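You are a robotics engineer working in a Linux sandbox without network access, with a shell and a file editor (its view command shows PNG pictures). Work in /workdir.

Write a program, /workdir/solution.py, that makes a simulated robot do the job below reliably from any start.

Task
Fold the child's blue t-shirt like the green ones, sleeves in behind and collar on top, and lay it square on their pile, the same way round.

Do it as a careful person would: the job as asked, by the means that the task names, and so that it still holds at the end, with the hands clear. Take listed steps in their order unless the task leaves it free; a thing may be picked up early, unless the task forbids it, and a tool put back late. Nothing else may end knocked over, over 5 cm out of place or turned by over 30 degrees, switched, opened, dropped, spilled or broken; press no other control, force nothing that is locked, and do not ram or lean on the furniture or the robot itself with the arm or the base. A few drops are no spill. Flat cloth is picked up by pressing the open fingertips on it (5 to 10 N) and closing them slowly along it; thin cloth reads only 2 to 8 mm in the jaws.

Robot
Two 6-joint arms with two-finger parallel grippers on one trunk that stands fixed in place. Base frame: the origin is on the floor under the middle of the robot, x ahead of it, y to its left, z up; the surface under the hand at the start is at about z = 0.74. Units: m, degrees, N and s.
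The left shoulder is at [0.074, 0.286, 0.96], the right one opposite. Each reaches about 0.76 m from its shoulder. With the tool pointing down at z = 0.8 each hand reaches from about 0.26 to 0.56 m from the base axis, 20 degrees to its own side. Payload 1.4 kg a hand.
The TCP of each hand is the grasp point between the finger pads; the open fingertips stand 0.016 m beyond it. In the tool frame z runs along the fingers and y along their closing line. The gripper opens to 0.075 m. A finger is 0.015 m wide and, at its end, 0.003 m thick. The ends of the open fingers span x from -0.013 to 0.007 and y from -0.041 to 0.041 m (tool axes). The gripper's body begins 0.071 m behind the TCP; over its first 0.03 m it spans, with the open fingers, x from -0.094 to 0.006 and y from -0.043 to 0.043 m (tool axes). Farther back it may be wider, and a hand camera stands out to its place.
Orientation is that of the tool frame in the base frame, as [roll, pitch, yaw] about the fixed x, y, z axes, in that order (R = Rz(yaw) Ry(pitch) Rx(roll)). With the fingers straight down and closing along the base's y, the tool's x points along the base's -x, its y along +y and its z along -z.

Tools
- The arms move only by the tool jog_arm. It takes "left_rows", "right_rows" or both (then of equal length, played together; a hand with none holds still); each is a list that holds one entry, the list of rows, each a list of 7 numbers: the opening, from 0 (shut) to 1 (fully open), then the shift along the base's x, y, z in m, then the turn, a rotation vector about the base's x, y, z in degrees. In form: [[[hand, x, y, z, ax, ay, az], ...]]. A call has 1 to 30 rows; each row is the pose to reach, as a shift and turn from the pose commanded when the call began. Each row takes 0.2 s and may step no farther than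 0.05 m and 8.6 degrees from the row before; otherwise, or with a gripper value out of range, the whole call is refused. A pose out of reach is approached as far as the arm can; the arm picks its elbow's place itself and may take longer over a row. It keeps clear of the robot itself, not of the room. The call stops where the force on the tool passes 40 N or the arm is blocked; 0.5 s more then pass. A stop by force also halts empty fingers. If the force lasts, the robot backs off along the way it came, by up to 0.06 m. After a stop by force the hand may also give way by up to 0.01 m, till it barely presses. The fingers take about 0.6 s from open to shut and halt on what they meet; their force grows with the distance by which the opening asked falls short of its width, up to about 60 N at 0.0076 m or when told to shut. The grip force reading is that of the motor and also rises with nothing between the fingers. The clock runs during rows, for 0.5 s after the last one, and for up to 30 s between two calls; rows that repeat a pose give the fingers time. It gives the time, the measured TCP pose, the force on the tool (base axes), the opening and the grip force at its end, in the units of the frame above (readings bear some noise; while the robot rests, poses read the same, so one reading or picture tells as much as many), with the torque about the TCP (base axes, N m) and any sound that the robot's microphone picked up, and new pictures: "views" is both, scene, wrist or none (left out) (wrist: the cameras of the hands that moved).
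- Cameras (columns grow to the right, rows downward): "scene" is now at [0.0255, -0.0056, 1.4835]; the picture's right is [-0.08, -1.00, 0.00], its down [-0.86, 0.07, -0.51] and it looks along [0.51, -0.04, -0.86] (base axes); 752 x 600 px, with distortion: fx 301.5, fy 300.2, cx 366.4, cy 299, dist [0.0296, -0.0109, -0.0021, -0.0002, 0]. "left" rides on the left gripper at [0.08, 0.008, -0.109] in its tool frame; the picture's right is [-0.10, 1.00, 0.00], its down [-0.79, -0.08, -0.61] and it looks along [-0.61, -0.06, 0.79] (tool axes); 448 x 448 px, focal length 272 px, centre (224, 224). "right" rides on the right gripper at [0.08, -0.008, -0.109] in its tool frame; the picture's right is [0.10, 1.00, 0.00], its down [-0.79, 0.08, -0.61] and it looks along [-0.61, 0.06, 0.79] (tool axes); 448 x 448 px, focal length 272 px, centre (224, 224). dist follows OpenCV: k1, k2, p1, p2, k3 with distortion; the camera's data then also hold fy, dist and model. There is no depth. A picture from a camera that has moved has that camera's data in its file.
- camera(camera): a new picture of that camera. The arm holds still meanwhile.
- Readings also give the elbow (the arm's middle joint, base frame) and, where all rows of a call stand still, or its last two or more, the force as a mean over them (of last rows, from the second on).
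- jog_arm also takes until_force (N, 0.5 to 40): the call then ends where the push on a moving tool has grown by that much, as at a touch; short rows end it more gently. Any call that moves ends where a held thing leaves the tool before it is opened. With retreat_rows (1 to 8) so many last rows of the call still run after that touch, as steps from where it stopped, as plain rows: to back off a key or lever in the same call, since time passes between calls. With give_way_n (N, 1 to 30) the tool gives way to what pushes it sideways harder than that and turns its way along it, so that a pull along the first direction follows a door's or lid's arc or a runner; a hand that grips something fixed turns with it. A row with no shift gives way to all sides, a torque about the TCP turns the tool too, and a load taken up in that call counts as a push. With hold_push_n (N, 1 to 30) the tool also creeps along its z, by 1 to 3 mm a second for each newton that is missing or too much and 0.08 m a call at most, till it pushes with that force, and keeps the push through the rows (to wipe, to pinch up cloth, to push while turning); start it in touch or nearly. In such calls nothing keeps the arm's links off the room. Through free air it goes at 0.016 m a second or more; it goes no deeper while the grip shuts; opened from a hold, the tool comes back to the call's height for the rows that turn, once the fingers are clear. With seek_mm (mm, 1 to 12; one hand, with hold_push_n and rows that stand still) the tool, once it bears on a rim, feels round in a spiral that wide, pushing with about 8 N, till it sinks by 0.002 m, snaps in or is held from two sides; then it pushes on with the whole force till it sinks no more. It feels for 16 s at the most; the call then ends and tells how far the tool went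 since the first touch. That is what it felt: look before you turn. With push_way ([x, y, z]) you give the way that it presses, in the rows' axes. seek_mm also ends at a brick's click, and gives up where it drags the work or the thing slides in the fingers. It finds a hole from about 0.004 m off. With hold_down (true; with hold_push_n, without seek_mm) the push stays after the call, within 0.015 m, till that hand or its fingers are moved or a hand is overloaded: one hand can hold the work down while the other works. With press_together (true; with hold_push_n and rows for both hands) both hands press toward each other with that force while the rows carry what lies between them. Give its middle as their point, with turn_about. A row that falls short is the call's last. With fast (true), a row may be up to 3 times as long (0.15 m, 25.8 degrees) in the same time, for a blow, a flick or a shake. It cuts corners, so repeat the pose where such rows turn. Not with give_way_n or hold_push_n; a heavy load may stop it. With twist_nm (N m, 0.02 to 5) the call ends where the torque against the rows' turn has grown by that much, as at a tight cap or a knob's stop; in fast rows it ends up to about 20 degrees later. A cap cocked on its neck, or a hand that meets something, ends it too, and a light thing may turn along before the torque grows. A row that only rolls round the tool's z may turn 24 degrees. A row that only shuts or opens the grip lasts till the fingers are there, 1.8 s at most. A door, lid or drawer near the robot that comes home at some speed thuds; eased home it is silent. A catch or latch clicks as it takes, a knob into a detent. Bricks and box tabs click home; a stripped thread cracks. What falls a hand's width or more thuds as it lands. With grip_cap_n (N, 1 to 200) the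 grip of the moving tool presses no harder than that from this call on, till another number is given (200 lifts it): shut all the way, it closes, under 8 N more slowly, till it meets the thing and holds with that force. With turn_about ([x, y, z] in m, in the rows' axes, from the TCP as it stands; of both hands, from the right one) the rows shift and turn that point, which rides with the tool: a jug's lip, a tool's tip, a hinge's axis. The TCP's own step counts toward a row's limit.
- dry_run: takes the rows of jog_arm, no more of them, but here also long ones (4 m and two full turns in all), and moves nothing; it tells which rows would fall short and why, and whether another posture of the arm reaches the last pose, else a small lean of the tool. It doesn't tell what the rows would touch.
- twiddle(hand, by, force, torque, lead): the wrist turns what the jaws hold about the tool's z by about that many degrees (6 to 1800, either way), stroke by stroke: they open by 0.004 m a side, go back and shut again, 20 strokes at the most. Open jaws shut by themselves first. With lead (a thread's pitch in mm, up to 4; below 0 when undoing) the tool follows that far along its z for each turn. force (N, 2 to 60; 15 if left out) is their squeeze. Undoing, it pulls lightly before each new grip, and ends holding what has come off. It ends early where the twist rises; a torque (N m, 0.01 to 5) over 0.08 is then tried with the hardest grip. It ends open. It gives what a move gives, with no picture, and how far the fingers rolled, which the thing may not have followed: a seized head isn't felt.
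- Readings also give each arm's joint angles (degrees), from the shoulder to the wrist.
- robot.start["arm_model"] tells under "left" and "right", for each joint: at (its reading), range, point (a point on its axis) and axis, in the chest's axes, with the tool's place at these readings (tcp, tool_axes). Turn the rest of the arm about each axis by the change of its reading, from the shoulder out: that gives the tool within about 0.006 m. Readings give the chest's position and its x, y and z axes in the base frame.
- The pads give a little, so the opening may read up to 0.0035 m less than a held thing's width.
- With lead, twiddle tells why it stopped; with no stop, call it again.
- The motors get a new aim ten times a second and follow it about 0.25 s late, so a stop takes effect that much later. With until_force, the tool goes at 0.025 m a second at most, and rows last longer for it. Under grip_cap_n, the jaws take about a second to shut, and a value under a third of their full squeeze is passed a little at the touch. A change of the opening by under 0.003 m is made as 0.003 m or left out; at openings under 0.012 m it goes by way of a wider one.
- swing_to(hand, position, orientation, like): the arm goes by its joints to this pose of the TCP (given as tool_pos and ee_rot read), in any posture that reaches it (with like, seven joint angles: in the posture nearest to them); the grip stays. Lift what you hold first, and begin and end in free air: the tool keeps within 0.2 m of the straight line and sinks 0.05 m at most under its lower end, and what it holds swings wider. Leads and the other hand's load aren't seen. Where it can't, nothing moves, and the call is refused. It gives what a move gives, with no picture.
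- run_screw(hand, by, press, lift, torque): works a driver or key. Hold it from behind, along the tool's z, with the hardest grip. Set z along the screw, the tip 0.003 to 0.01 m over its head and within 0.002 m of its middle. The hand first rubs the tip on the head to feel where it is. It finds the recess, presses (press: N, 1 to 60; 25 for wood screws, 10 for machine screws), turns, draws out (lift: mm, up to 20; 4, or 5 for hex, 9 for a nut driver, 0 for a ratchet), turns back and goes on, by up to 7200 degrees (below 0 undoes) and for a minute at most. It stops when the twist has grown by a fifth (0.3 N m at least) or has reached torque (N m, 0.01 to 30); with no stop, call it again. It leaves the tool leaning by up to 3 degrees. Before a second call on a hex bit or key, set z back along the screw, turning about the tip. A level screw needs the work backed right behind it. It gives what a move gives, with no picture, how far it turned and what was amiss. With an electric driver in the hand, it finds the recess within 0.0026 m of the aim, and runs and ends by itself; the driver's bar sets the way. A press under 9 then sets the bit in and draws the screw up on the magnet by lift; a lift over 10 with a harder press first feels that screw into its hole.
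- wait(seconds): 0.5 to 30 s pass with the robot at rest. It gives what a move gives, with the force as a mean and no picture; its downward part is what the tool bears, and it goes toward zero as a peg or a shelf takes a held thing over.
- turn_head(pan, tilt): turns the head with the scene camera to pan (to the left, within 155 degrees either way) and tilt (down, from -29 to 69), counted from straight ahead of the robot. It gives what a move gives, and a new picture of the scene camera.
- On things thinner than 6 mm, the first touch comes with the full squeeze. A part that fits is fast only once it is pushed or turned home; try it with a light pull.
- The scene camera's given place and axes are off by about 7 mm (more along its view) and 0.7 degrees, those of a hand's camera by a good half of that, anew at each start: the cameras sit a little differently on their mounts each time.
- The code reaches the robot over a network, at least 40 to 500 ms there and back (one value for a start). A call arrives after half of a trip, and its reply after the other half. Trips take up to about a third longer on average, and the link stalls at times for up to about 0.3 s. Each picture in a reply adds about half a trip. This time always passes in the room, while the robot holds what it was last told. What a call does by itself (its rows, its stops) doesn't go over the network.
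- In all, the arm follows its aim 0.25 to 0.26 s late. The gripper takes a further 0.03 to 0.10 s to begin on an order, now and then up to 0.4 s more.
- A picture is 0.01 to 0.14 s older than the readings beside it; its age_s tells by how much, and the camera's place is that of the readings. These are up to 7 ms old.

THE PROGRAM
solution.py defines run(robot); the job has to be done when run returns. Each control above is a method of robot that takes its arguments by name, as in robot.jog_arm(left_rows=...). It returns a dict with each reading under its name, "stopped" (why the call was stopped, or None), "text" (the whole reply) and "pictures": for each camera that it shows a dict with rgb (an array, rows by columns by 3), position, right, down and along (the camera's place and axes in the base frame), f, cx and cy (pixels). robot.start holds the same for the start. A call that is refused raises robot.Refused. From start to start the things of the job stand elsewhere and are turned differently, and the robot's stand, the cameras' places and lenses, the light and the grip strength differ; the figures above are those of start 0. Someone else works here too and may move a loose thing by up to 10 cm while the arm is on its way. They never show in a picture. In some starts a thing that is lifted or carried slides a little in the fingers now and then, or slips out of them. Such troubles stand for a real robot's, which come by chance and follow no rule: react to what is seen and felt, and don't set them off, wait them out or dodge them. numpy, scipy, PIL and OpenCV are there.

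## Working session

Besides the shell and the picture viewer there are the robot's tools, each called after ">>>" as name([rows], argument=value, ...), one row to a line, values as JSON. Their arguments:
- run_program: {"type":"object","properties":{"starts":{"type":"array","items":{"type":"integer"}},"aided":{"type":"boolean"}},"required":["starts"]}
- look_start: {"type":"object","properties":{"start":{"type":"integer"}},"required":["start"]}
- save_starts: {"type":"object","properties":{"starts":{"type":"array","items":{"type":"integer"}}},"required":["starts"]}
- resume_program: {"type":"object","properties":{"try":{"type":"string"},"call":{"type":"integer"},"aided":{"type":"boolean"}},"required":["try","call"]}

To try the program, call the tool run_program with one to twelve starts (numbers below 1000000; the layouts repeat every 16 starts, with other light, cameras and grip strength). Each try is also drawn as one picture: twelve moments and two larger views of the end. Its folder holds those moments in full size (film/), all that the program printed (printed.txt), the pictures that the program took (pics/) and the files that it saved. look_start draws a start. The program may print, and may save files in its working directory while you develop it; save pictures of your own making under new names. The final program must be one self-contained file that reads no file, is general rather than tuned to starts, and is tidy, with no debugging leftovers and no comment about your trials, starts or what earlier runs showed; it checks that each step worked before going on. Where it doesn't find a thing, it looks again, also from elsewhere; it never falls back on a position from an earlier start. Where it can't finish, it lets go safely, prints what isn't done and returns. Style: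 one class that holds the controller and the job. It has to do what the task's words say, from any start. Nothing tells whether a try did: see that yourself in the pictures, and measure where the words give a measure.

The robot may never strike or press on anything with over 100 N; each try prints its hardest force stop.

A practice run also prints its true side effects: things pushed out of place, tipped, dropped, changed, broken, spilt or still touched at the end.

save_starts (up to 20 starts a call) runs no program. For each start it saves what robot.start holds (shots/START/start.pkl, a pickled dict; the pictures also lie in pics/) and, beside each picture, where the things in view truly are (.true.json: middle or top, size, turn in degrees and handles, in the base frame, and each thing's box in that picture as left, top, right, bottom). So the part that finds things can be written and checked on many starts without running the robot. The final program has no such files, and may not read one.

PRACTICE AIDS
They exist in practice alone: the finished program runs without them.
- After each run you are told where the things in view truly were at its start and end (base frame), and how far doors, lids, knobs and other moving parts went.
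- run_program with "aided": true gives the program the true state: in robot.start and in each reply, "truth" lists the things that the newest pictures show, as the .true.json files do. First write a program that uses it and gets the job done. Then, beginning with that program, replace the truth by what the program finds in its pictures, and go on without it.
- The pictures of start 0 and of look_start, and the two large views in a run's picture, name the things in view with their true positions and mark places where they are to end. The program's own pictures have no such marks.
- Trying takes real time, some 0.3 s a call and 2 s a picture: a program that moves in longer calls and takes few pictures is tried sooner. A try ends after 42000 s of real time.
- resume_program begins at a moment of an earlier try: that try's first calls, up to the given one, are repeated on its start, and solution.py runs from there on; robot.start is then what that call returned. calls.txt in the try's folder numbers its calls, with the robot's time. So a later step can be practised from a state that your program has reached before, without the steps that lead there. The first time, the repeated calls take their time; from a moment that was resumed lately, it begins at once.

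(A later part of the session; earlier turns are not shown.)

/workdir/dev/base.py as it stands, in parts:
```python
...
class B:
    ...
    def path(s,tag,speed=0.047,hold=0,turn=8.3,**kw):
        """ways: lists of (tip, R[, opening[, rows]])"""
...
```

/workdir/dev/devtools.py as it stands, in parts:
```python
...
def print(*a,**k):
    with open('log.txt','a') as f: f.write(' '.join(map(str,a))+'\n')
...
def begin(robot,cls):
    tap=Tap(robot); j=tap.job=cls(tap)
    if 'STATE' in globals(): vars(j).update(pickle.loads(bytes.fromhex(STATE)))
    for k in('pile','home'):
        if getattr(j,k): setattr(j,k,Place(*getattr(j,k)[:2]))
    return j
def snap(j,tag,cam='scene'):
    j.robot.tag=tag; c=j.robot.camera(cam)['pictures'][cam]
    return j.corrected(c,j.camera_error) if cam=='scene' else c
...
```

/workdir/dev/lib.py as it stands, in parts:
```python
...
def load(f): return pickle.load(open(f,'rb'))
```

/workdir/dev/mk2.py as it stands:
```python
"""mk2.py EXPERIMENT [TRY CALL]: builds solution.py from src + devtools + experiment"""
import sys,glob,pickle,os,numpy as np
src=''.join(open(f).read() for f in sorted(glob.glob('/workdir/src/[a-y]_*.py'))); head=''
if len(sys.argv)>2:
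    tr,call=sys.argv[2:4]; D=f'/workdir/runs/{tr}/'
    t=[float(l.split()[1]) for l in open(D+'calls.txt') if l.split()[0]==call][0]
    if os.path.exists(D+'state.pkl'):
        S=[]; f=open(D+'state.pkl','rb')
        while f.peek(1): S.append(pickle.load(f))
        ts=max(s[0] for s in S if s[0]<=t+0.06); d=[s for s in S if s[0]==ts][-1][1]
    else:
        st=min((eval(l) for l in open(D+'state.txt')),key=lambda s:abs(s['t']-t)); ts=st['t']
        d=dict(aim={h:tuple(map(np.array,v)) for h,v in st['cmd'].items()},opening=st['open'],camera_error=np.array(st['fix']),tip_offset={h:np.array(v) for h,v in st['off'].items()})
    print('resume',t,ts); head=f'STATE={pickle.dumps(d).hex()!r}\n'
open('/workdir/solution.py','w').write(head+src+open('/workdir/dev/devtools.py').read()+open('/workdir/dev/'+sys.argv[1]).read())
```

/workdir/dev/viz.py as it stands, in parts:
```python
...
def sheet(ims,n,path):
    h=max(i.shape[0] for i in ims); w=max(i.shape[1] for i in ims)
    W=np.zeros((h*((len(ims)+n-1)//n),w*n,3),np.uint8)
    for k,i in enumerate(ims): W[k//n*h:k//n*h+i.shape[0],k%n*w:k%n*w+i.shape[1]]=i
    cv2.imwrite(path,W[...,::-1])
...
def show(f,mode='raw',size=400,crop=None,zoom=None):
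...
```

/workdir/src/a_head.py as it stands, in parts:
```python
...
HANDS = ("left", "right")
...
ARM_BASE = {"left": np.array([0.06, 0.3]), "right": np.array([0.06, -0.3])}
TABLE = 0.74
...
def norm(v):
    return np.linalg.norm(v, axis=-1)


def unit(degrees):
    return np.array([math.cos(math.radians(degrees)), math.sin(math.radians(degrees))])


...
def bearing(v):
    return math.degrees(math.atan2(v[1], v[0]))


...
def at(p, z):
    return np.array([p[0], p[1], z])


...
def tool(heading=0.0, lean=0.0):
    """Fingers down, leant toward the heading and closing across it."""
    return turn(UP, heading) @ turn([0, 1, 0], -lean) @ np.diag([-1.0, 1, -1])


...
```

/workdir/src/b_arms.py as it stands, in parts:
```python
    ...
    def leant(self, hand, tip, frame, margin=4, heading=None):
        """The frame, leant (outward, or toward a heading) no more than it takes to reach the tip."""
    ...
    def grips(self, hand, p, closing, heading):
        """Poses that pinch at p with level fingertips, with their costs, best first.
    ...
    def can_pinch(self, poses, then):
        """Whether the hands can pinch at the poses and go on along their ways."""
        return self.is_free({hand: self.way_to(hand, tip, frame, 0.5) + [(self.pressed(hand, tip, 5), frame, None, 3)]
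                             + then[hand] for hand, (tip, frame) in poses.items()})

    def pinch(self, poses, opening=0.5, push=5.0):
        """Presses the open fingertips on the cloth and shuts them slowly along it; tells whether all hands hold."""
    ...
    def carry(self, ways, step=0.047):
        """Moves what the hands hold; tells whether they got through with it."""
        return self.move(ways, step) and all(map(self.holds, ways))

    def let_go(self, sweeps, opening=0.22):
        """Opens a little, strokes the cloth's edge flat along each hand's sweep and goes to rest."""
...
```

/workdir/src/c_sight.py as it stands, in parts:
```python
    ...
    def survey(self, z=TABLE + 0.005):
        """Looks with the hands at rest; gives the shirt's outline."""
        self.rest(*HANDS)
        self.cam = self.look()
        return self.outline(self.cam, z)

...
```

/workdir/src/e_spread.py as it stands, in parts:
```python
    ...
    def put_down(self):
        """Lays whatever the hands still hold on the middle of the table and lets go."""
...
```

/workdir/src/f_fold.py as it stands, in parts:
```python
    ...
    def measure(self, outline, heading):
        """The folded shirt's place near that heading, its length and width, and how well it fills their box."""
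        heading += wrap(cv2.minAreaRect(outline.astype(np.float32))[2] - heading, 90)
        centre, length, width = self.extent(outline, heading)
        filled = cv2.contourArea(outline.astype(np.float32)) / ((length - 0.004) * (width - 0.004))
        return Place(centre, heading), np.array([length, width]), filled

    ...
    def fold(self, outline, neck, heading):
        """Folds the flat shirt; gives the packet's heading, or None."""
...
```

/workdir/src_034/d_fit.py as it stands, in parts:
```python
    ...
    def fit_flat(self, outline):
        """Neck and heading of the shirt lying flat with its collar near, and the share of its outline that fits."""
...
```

View /workdir/tmp/r.png

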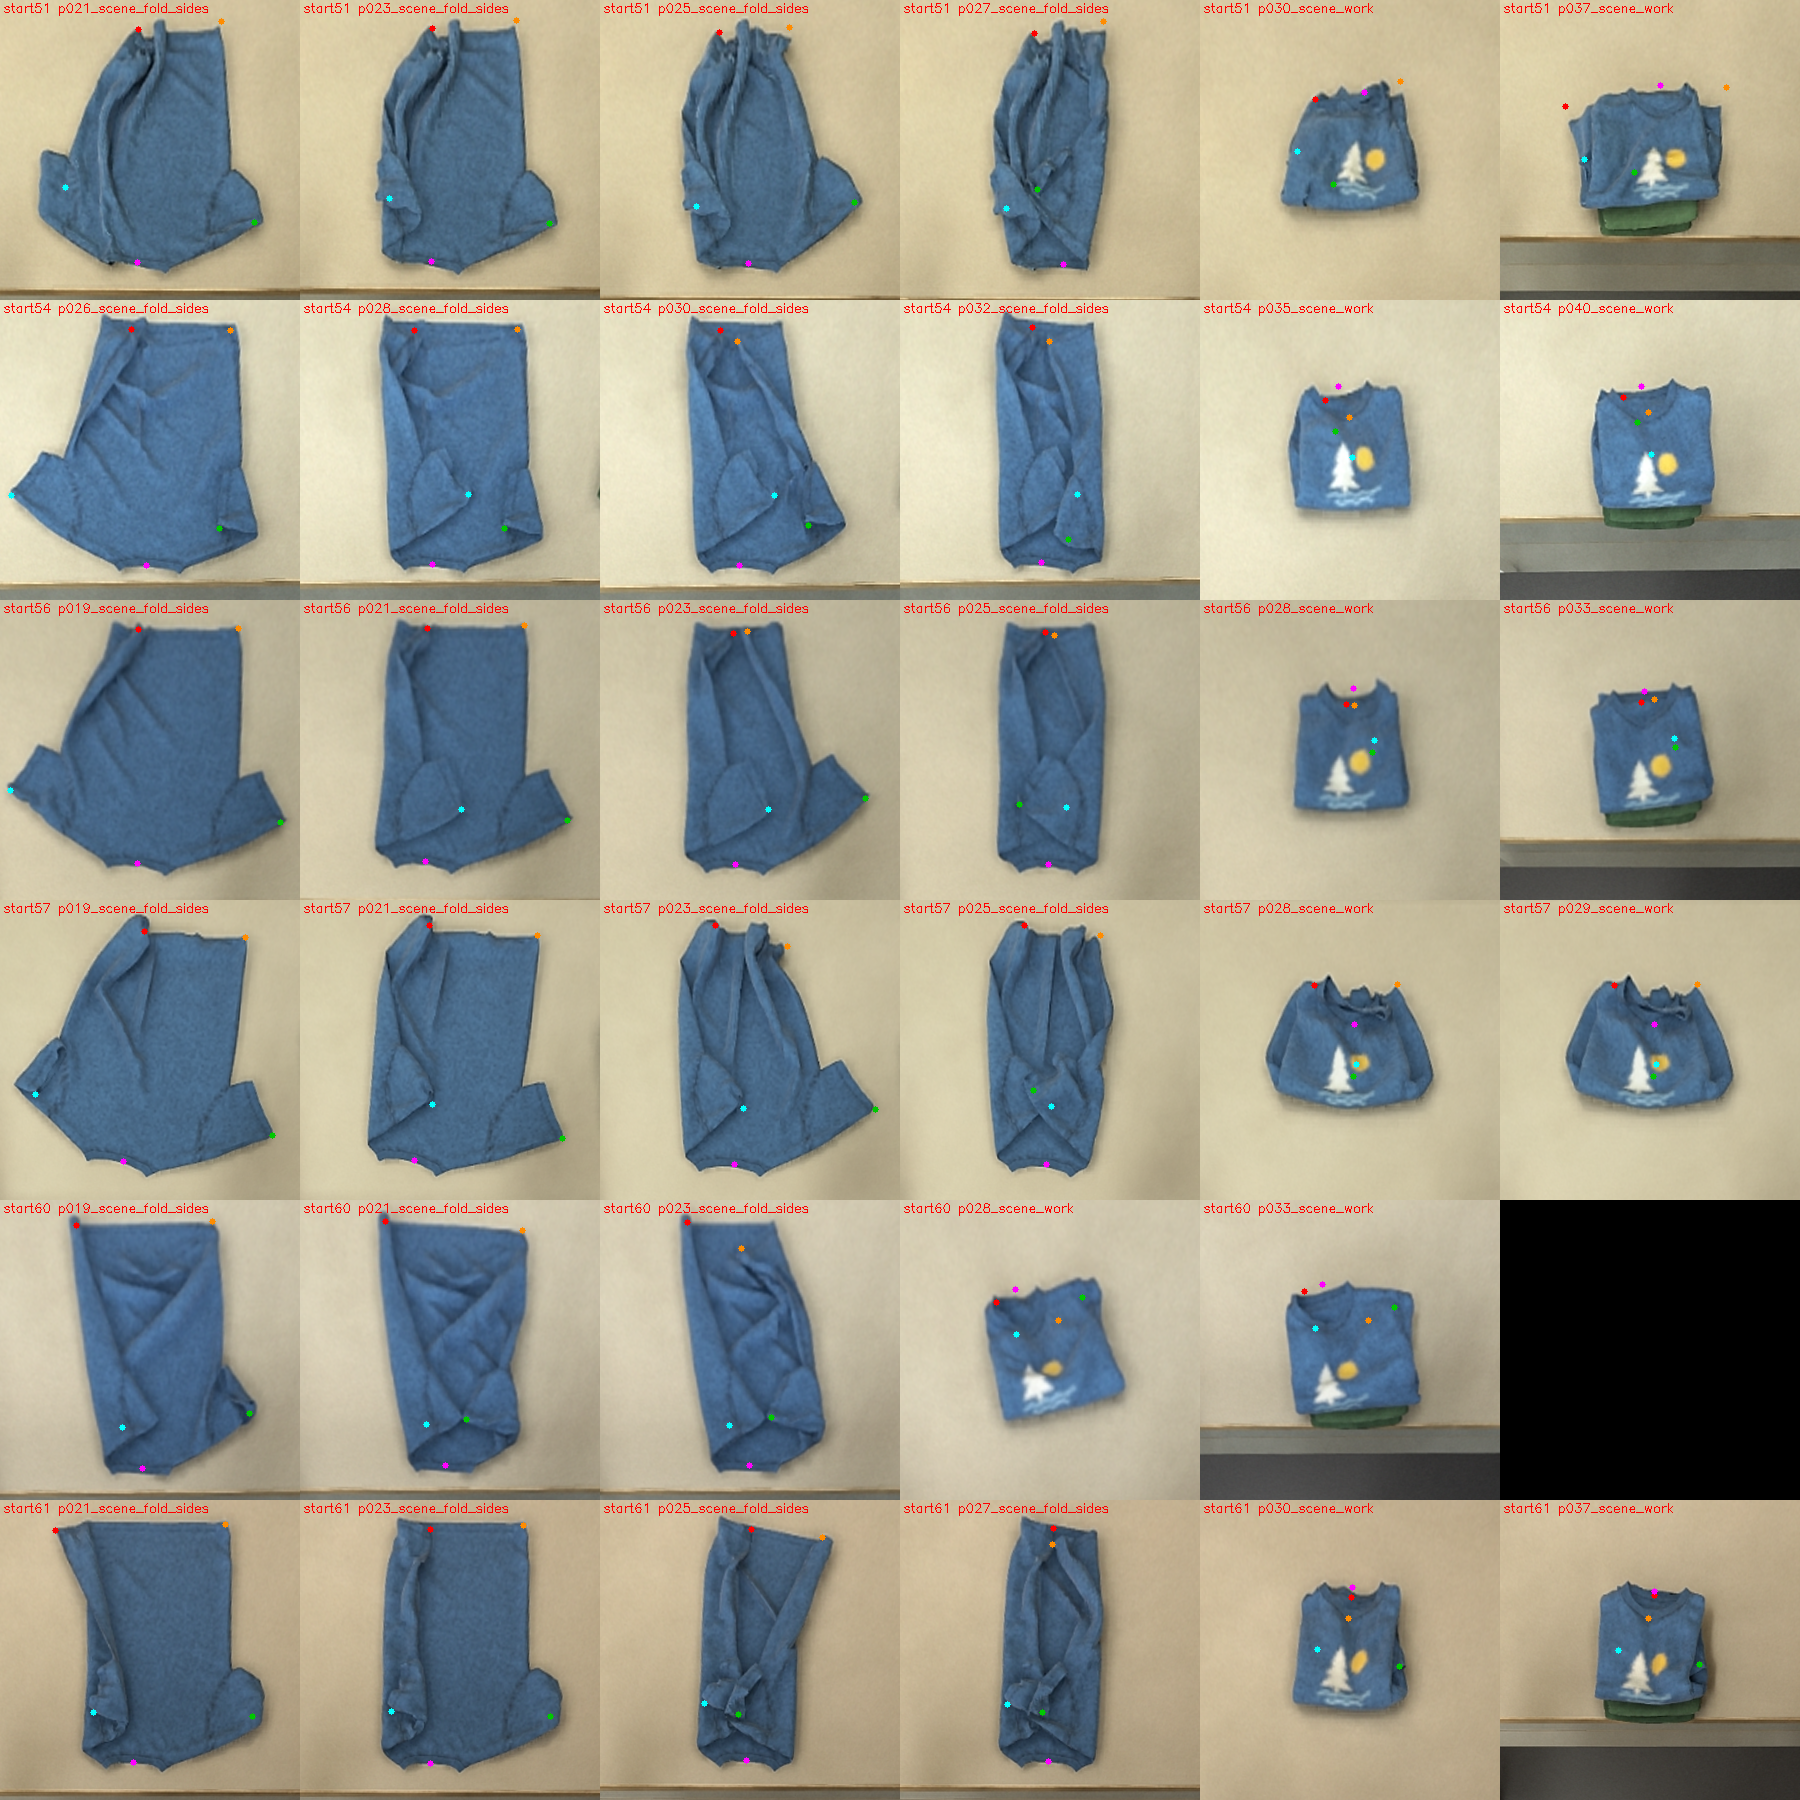

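```bash
cd /workdir; grep -n -A12 "TURN_OVER  laid" runs/035_start57/log.txt | cut -c1-200 | head -40; awk '$2>118 && $2<135' runs/035_start57/calls.txt | cut -c1-100; cat dev/f8.py | head -40; python - <<'EOF'
import pickle
c=pickle.load(open('/workdir/runs/035_start56/p033_scene_work.pkl','rb'))
for t in c['truth']: print(t)
EOF
cat runs/035_start56/printed.txt | head
```

```text
50:TURN_OVER  laid
51-   pic17 truth [[0.707, 0.119, 0.743], [0.688, -0.144, 0.743], [0.338, -0.195, 0.742], [0.372, 0.219, 0.755], [0.286, 0.054, 0.742]] 0.94 0.768 [([0.462, -0.37], 4.0), ([0.462, -0.365], 1.0)]
52-FIND_PILE  Place(centre=array([ 0.461, -0.36 ]), heading=np.float64(1.0900385395239311))
53-FIT_FLAT  (array([0.277, 0.063]), -7.798263995740564, np.float64(0.945))
54-pinch<fold_over t=125.7 w=1398 |l [0.69  0.145 0.763] e[-1  2  3] F[-12   4   2] w37.4
55-pinch<fold_over t=128.9 w=1443 |l [0.69  0.143 0.746] e[15 -4 19] F[-4  1  2] w2.9
56-fold_over<g t=131.1 w=1482 |l [0.681 0.053 0.756] e[3 2 3] F[-11   4   3] w2.9
57-let_go<fold_over t=141.2 w=1642 |l [0.201 0.546 0.98 ] e[ 1 -4  0] F[-2 -5 -3] w16.9
58-FOLD_OVER [array([0.691, 0.143]), array([0.679, 0.051]), -7.798263995740564] True
59-   pic19 truth [[0.696, 0.027, 0.756], [0.686, -0.148, 0.743], [0.342, -0.196, 0.742], [0.413, 0.216, 0.755], [0.298, 0.063, 0.742]] 0.85 0.775 [([0.462, -0.37], 4.0), ([0.462, -0.365], 1.0)]
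60-pinch<fold_over t=145.0 w=1650 |l [0.432 0.238 0.762] e[0 0 2] F[-6  1  1] w37.9
61-pinch<fold_over t=148.2 w=1710 |l [0.428 0.237 0.743] e[ 7 -3  8] F[-2  0  3] w2.6
62-fold_over<g t=151.3 w=1773 |l [0.408 0.053 0.757] e[ 1 -1  2] F[ 0 -1  0] w2.6
51 120.6 s jog_arm
52 120.8 s camera
53 121.4 s dry_run
54 125.7 s jog_arm
55 125.9 s camera
56 128.9 s jog_arm
57 131.1 s jog_arm
def run(robot):
    j=begin(robot,ShirtFolder)
    cam=snap(j,'pushed'); pl=j.find_pile(cam); a=pl.heading; A=unit(a); c=pl.centre+A*0.008
    O=j.outline(cam,0.748); m,hd,l,w=j.rectangle(O); hd=-4; V=unit(hd); U=unit(hd+90); m,l,w=j.extent(O,hd); print(m,hd,l,w)
    P={}; F=lambda h,b,tau:turn(at(unit(b-90),0),tau)@tool(b-90*SIDE[h],25)
    for h in HANDS:
        sd=SIDE[h]; Q=np.c_[(O-m)@U*sd,(O-m)@V]; u=0.072; v=Q[abs(Q[:,0]-u)<0.004][:,1].min()
        t=at(m+U*sd*u+V*(v+0.022),TABLE); P[h]=(t,j.leant(h,t,F(h,hd,18))); print(h,t,j.joints(h,*P[h])[0],P[h][1][:,1])
    print('clear',j.clearance(P))
    if not j.pinch(P,1.0,2.0): print('NO GRIP')
    for h in HANDS: snap(j,'pinched',h)
    gap=abs((P['left'][0]-P['right'][0])[:2]@U)+0.004; m=(P['left'][0]+P['right'][0])[:2]/2
    def way(pts): return {h:[(t,j.leant(h,t,F(h,b,0))) for p,z,b in pts for t in [at(p+unit(b+90)*SIDE[h]*gap/2,z)]] for h in HANDS}
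    near=c-A*0.1145; T=0.782
    w=way([(m+V*0.005,0.78,hd),(m+V*0.06,0.90,hd),(m+V*0.10,1.0,hd)]); check(j,w); j.move(w,0.04); snap(j,'lift')
    if j.robot.K[4,2]<0.9: return
    w=way([(near-A*0.005,T+0.23,a)]); j.move(w,0.04)
    for h in HANDS: snap(j,'hang',h)
    w=way([(near-A*0.005,T+0.185,a),(near+A*0.025,T+0.145,a),(near+A*0.10,T+0.075,a),(near+A*0.15,T+0.04,a),(near+A*0.18,T+0.02,a)]); check(j,w); j.move(w,0.03)
    for h in HANDS: snap(j,'down',h)
    j.let_go({h:A*0.04 for h in HANDS},0.4)
    snap(j,'laid'); print(j.robot.blue)
{'name': 'blue t-shirt', 'centre': [0.376, -0.009, 0.794], 'corners': [[0.306, -0.117, 0.788], [0.494, -0.08, 0.787], [0.481, 0.083, 0.787], [0.272, 0.078, 0.791]], 'top_z': 0.82, 'own_corners': [[0.46, 0.007, 0.796], [0.464, -0.016, 0.791], [0.382, -0.053, 0.791], [0.397, -0.051, 0.803]], 'lies_open': 0.28, 'neck': [0.478, 0.001, 0.79]}
```

```bash
cd /workdir; cp -r src src_035; cat > dev/v1.py <<'EOF'
class J(ShirtFolder):
    H=(0.065,0.15)
    def fold_over(self, p, q, heading):
        hands = sorted(HANDS, key=lambda hand: max(norm(p - ARM_BASE[hand]), norm(q - ARM_BASE[hand])))
        rise = self.H[0] + self.H[1] * norm(q - p)
        for back, hand in itertools.product(np.arange(0, 0.07, 0.005), hands):
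            start = p - back * unit(heading)
            for cost, (tip, frame) in self.grips(hand, start, heading + 90, heading)[:1]:
                arc = [at(start + (q - p) * share, TABLE + 0.014 + rise * height)
                       for share, height in ((0.05,0.2),(0.3,0.65),(0.6,1),(0.85,0.85),(1,0.4),(1,0))]
                level = tool(bearing(frame[:2, 1]) - 90)
                way = {hand: [(point, self.leant(hand, point, level)) for point in arc]}
                if cost < 60 and self.can_pinch({hand: (tip, frame)}, way):
                    print('FOLD',p,q,back,hand,[np.round(f[:,2],2).tolist() for f in (frame,way[hand][2][1],way[hand][-1][1])],frame[:,1])
                    if self.pinch({hand: (tip, frame)}) and self.carry({hand:way[hand][:3]}, 0.035):
                        snap(self,'apex'); self.carry({hand:way[hand][3:]}, 0.035); snap(self,'down')
                        self.let_go({hand: 0.032 * (q - p) / norm(q - p)})
                        return True
                    return self.put_down()
        return None
def run(robot):
    global SLEEVE_FOLD,HEM_FOLD
    SLEEVE_FOLD,HEM_FOLD=0.094,0.093
    j=begin(robot,J); O=j.survey(); neck,hd,fit=j.fit_flat(O); print(neck,hd,fit)
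    hd=j.fold(O,neck,hd); O=j.survey(TABLE+0.012); print(j.measure(O,hd))
EOF
python dev/mk2.py v1.py 035_start57 52
```

```text
resume 120.8 120.6
```

>>> resume_program(try="035_start57", call=52, aided=true)

```text
start 57: the program ran to its end; ended at 218 s after 50 calls; force stops 0; side effects: none; picture: runs/036_start57/film.png
truly, at the start (base frame, m): blue t-shirt middle [0.454, -0.022, 0.766], its own corners (two of the hem, then the upper outer ends) [[0.472, -0.027, 0.741], [0.432, 0.027, 0.741], [0.407, 0.06, 0.745], [0.527, -0.089, 0.741]], the middle of its top edge [0.442, 0.092, 0.741], 24% lying open; folded green t-shirt middle [0.462, -0.37, 0.771], turned -86.0 degrees; folded green t-shirt middle [0.462, -0.365, 0.75], turned -89.0 degrees
truly, at the end (base frame, m): blue t-shirt middle [0.671, 0.037, 0.756], its own corners (two of the hem, then the upper outer ends) [[0.763, 0.066, 0.755], [0.737, 0.034, 0.757], [0.637, 0.03, 0.745], [0.685, 0.014, 0.758]], the middle of its top edge [0.722, 0.045, 0.775], 25% lying open; folded green t-shirt middle [0.462, -0.37, 0.771], turned -86.0 degrees; folded green t-shirt middle [0.462, -0.365, 0.75], turned -89.0 degrees
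```

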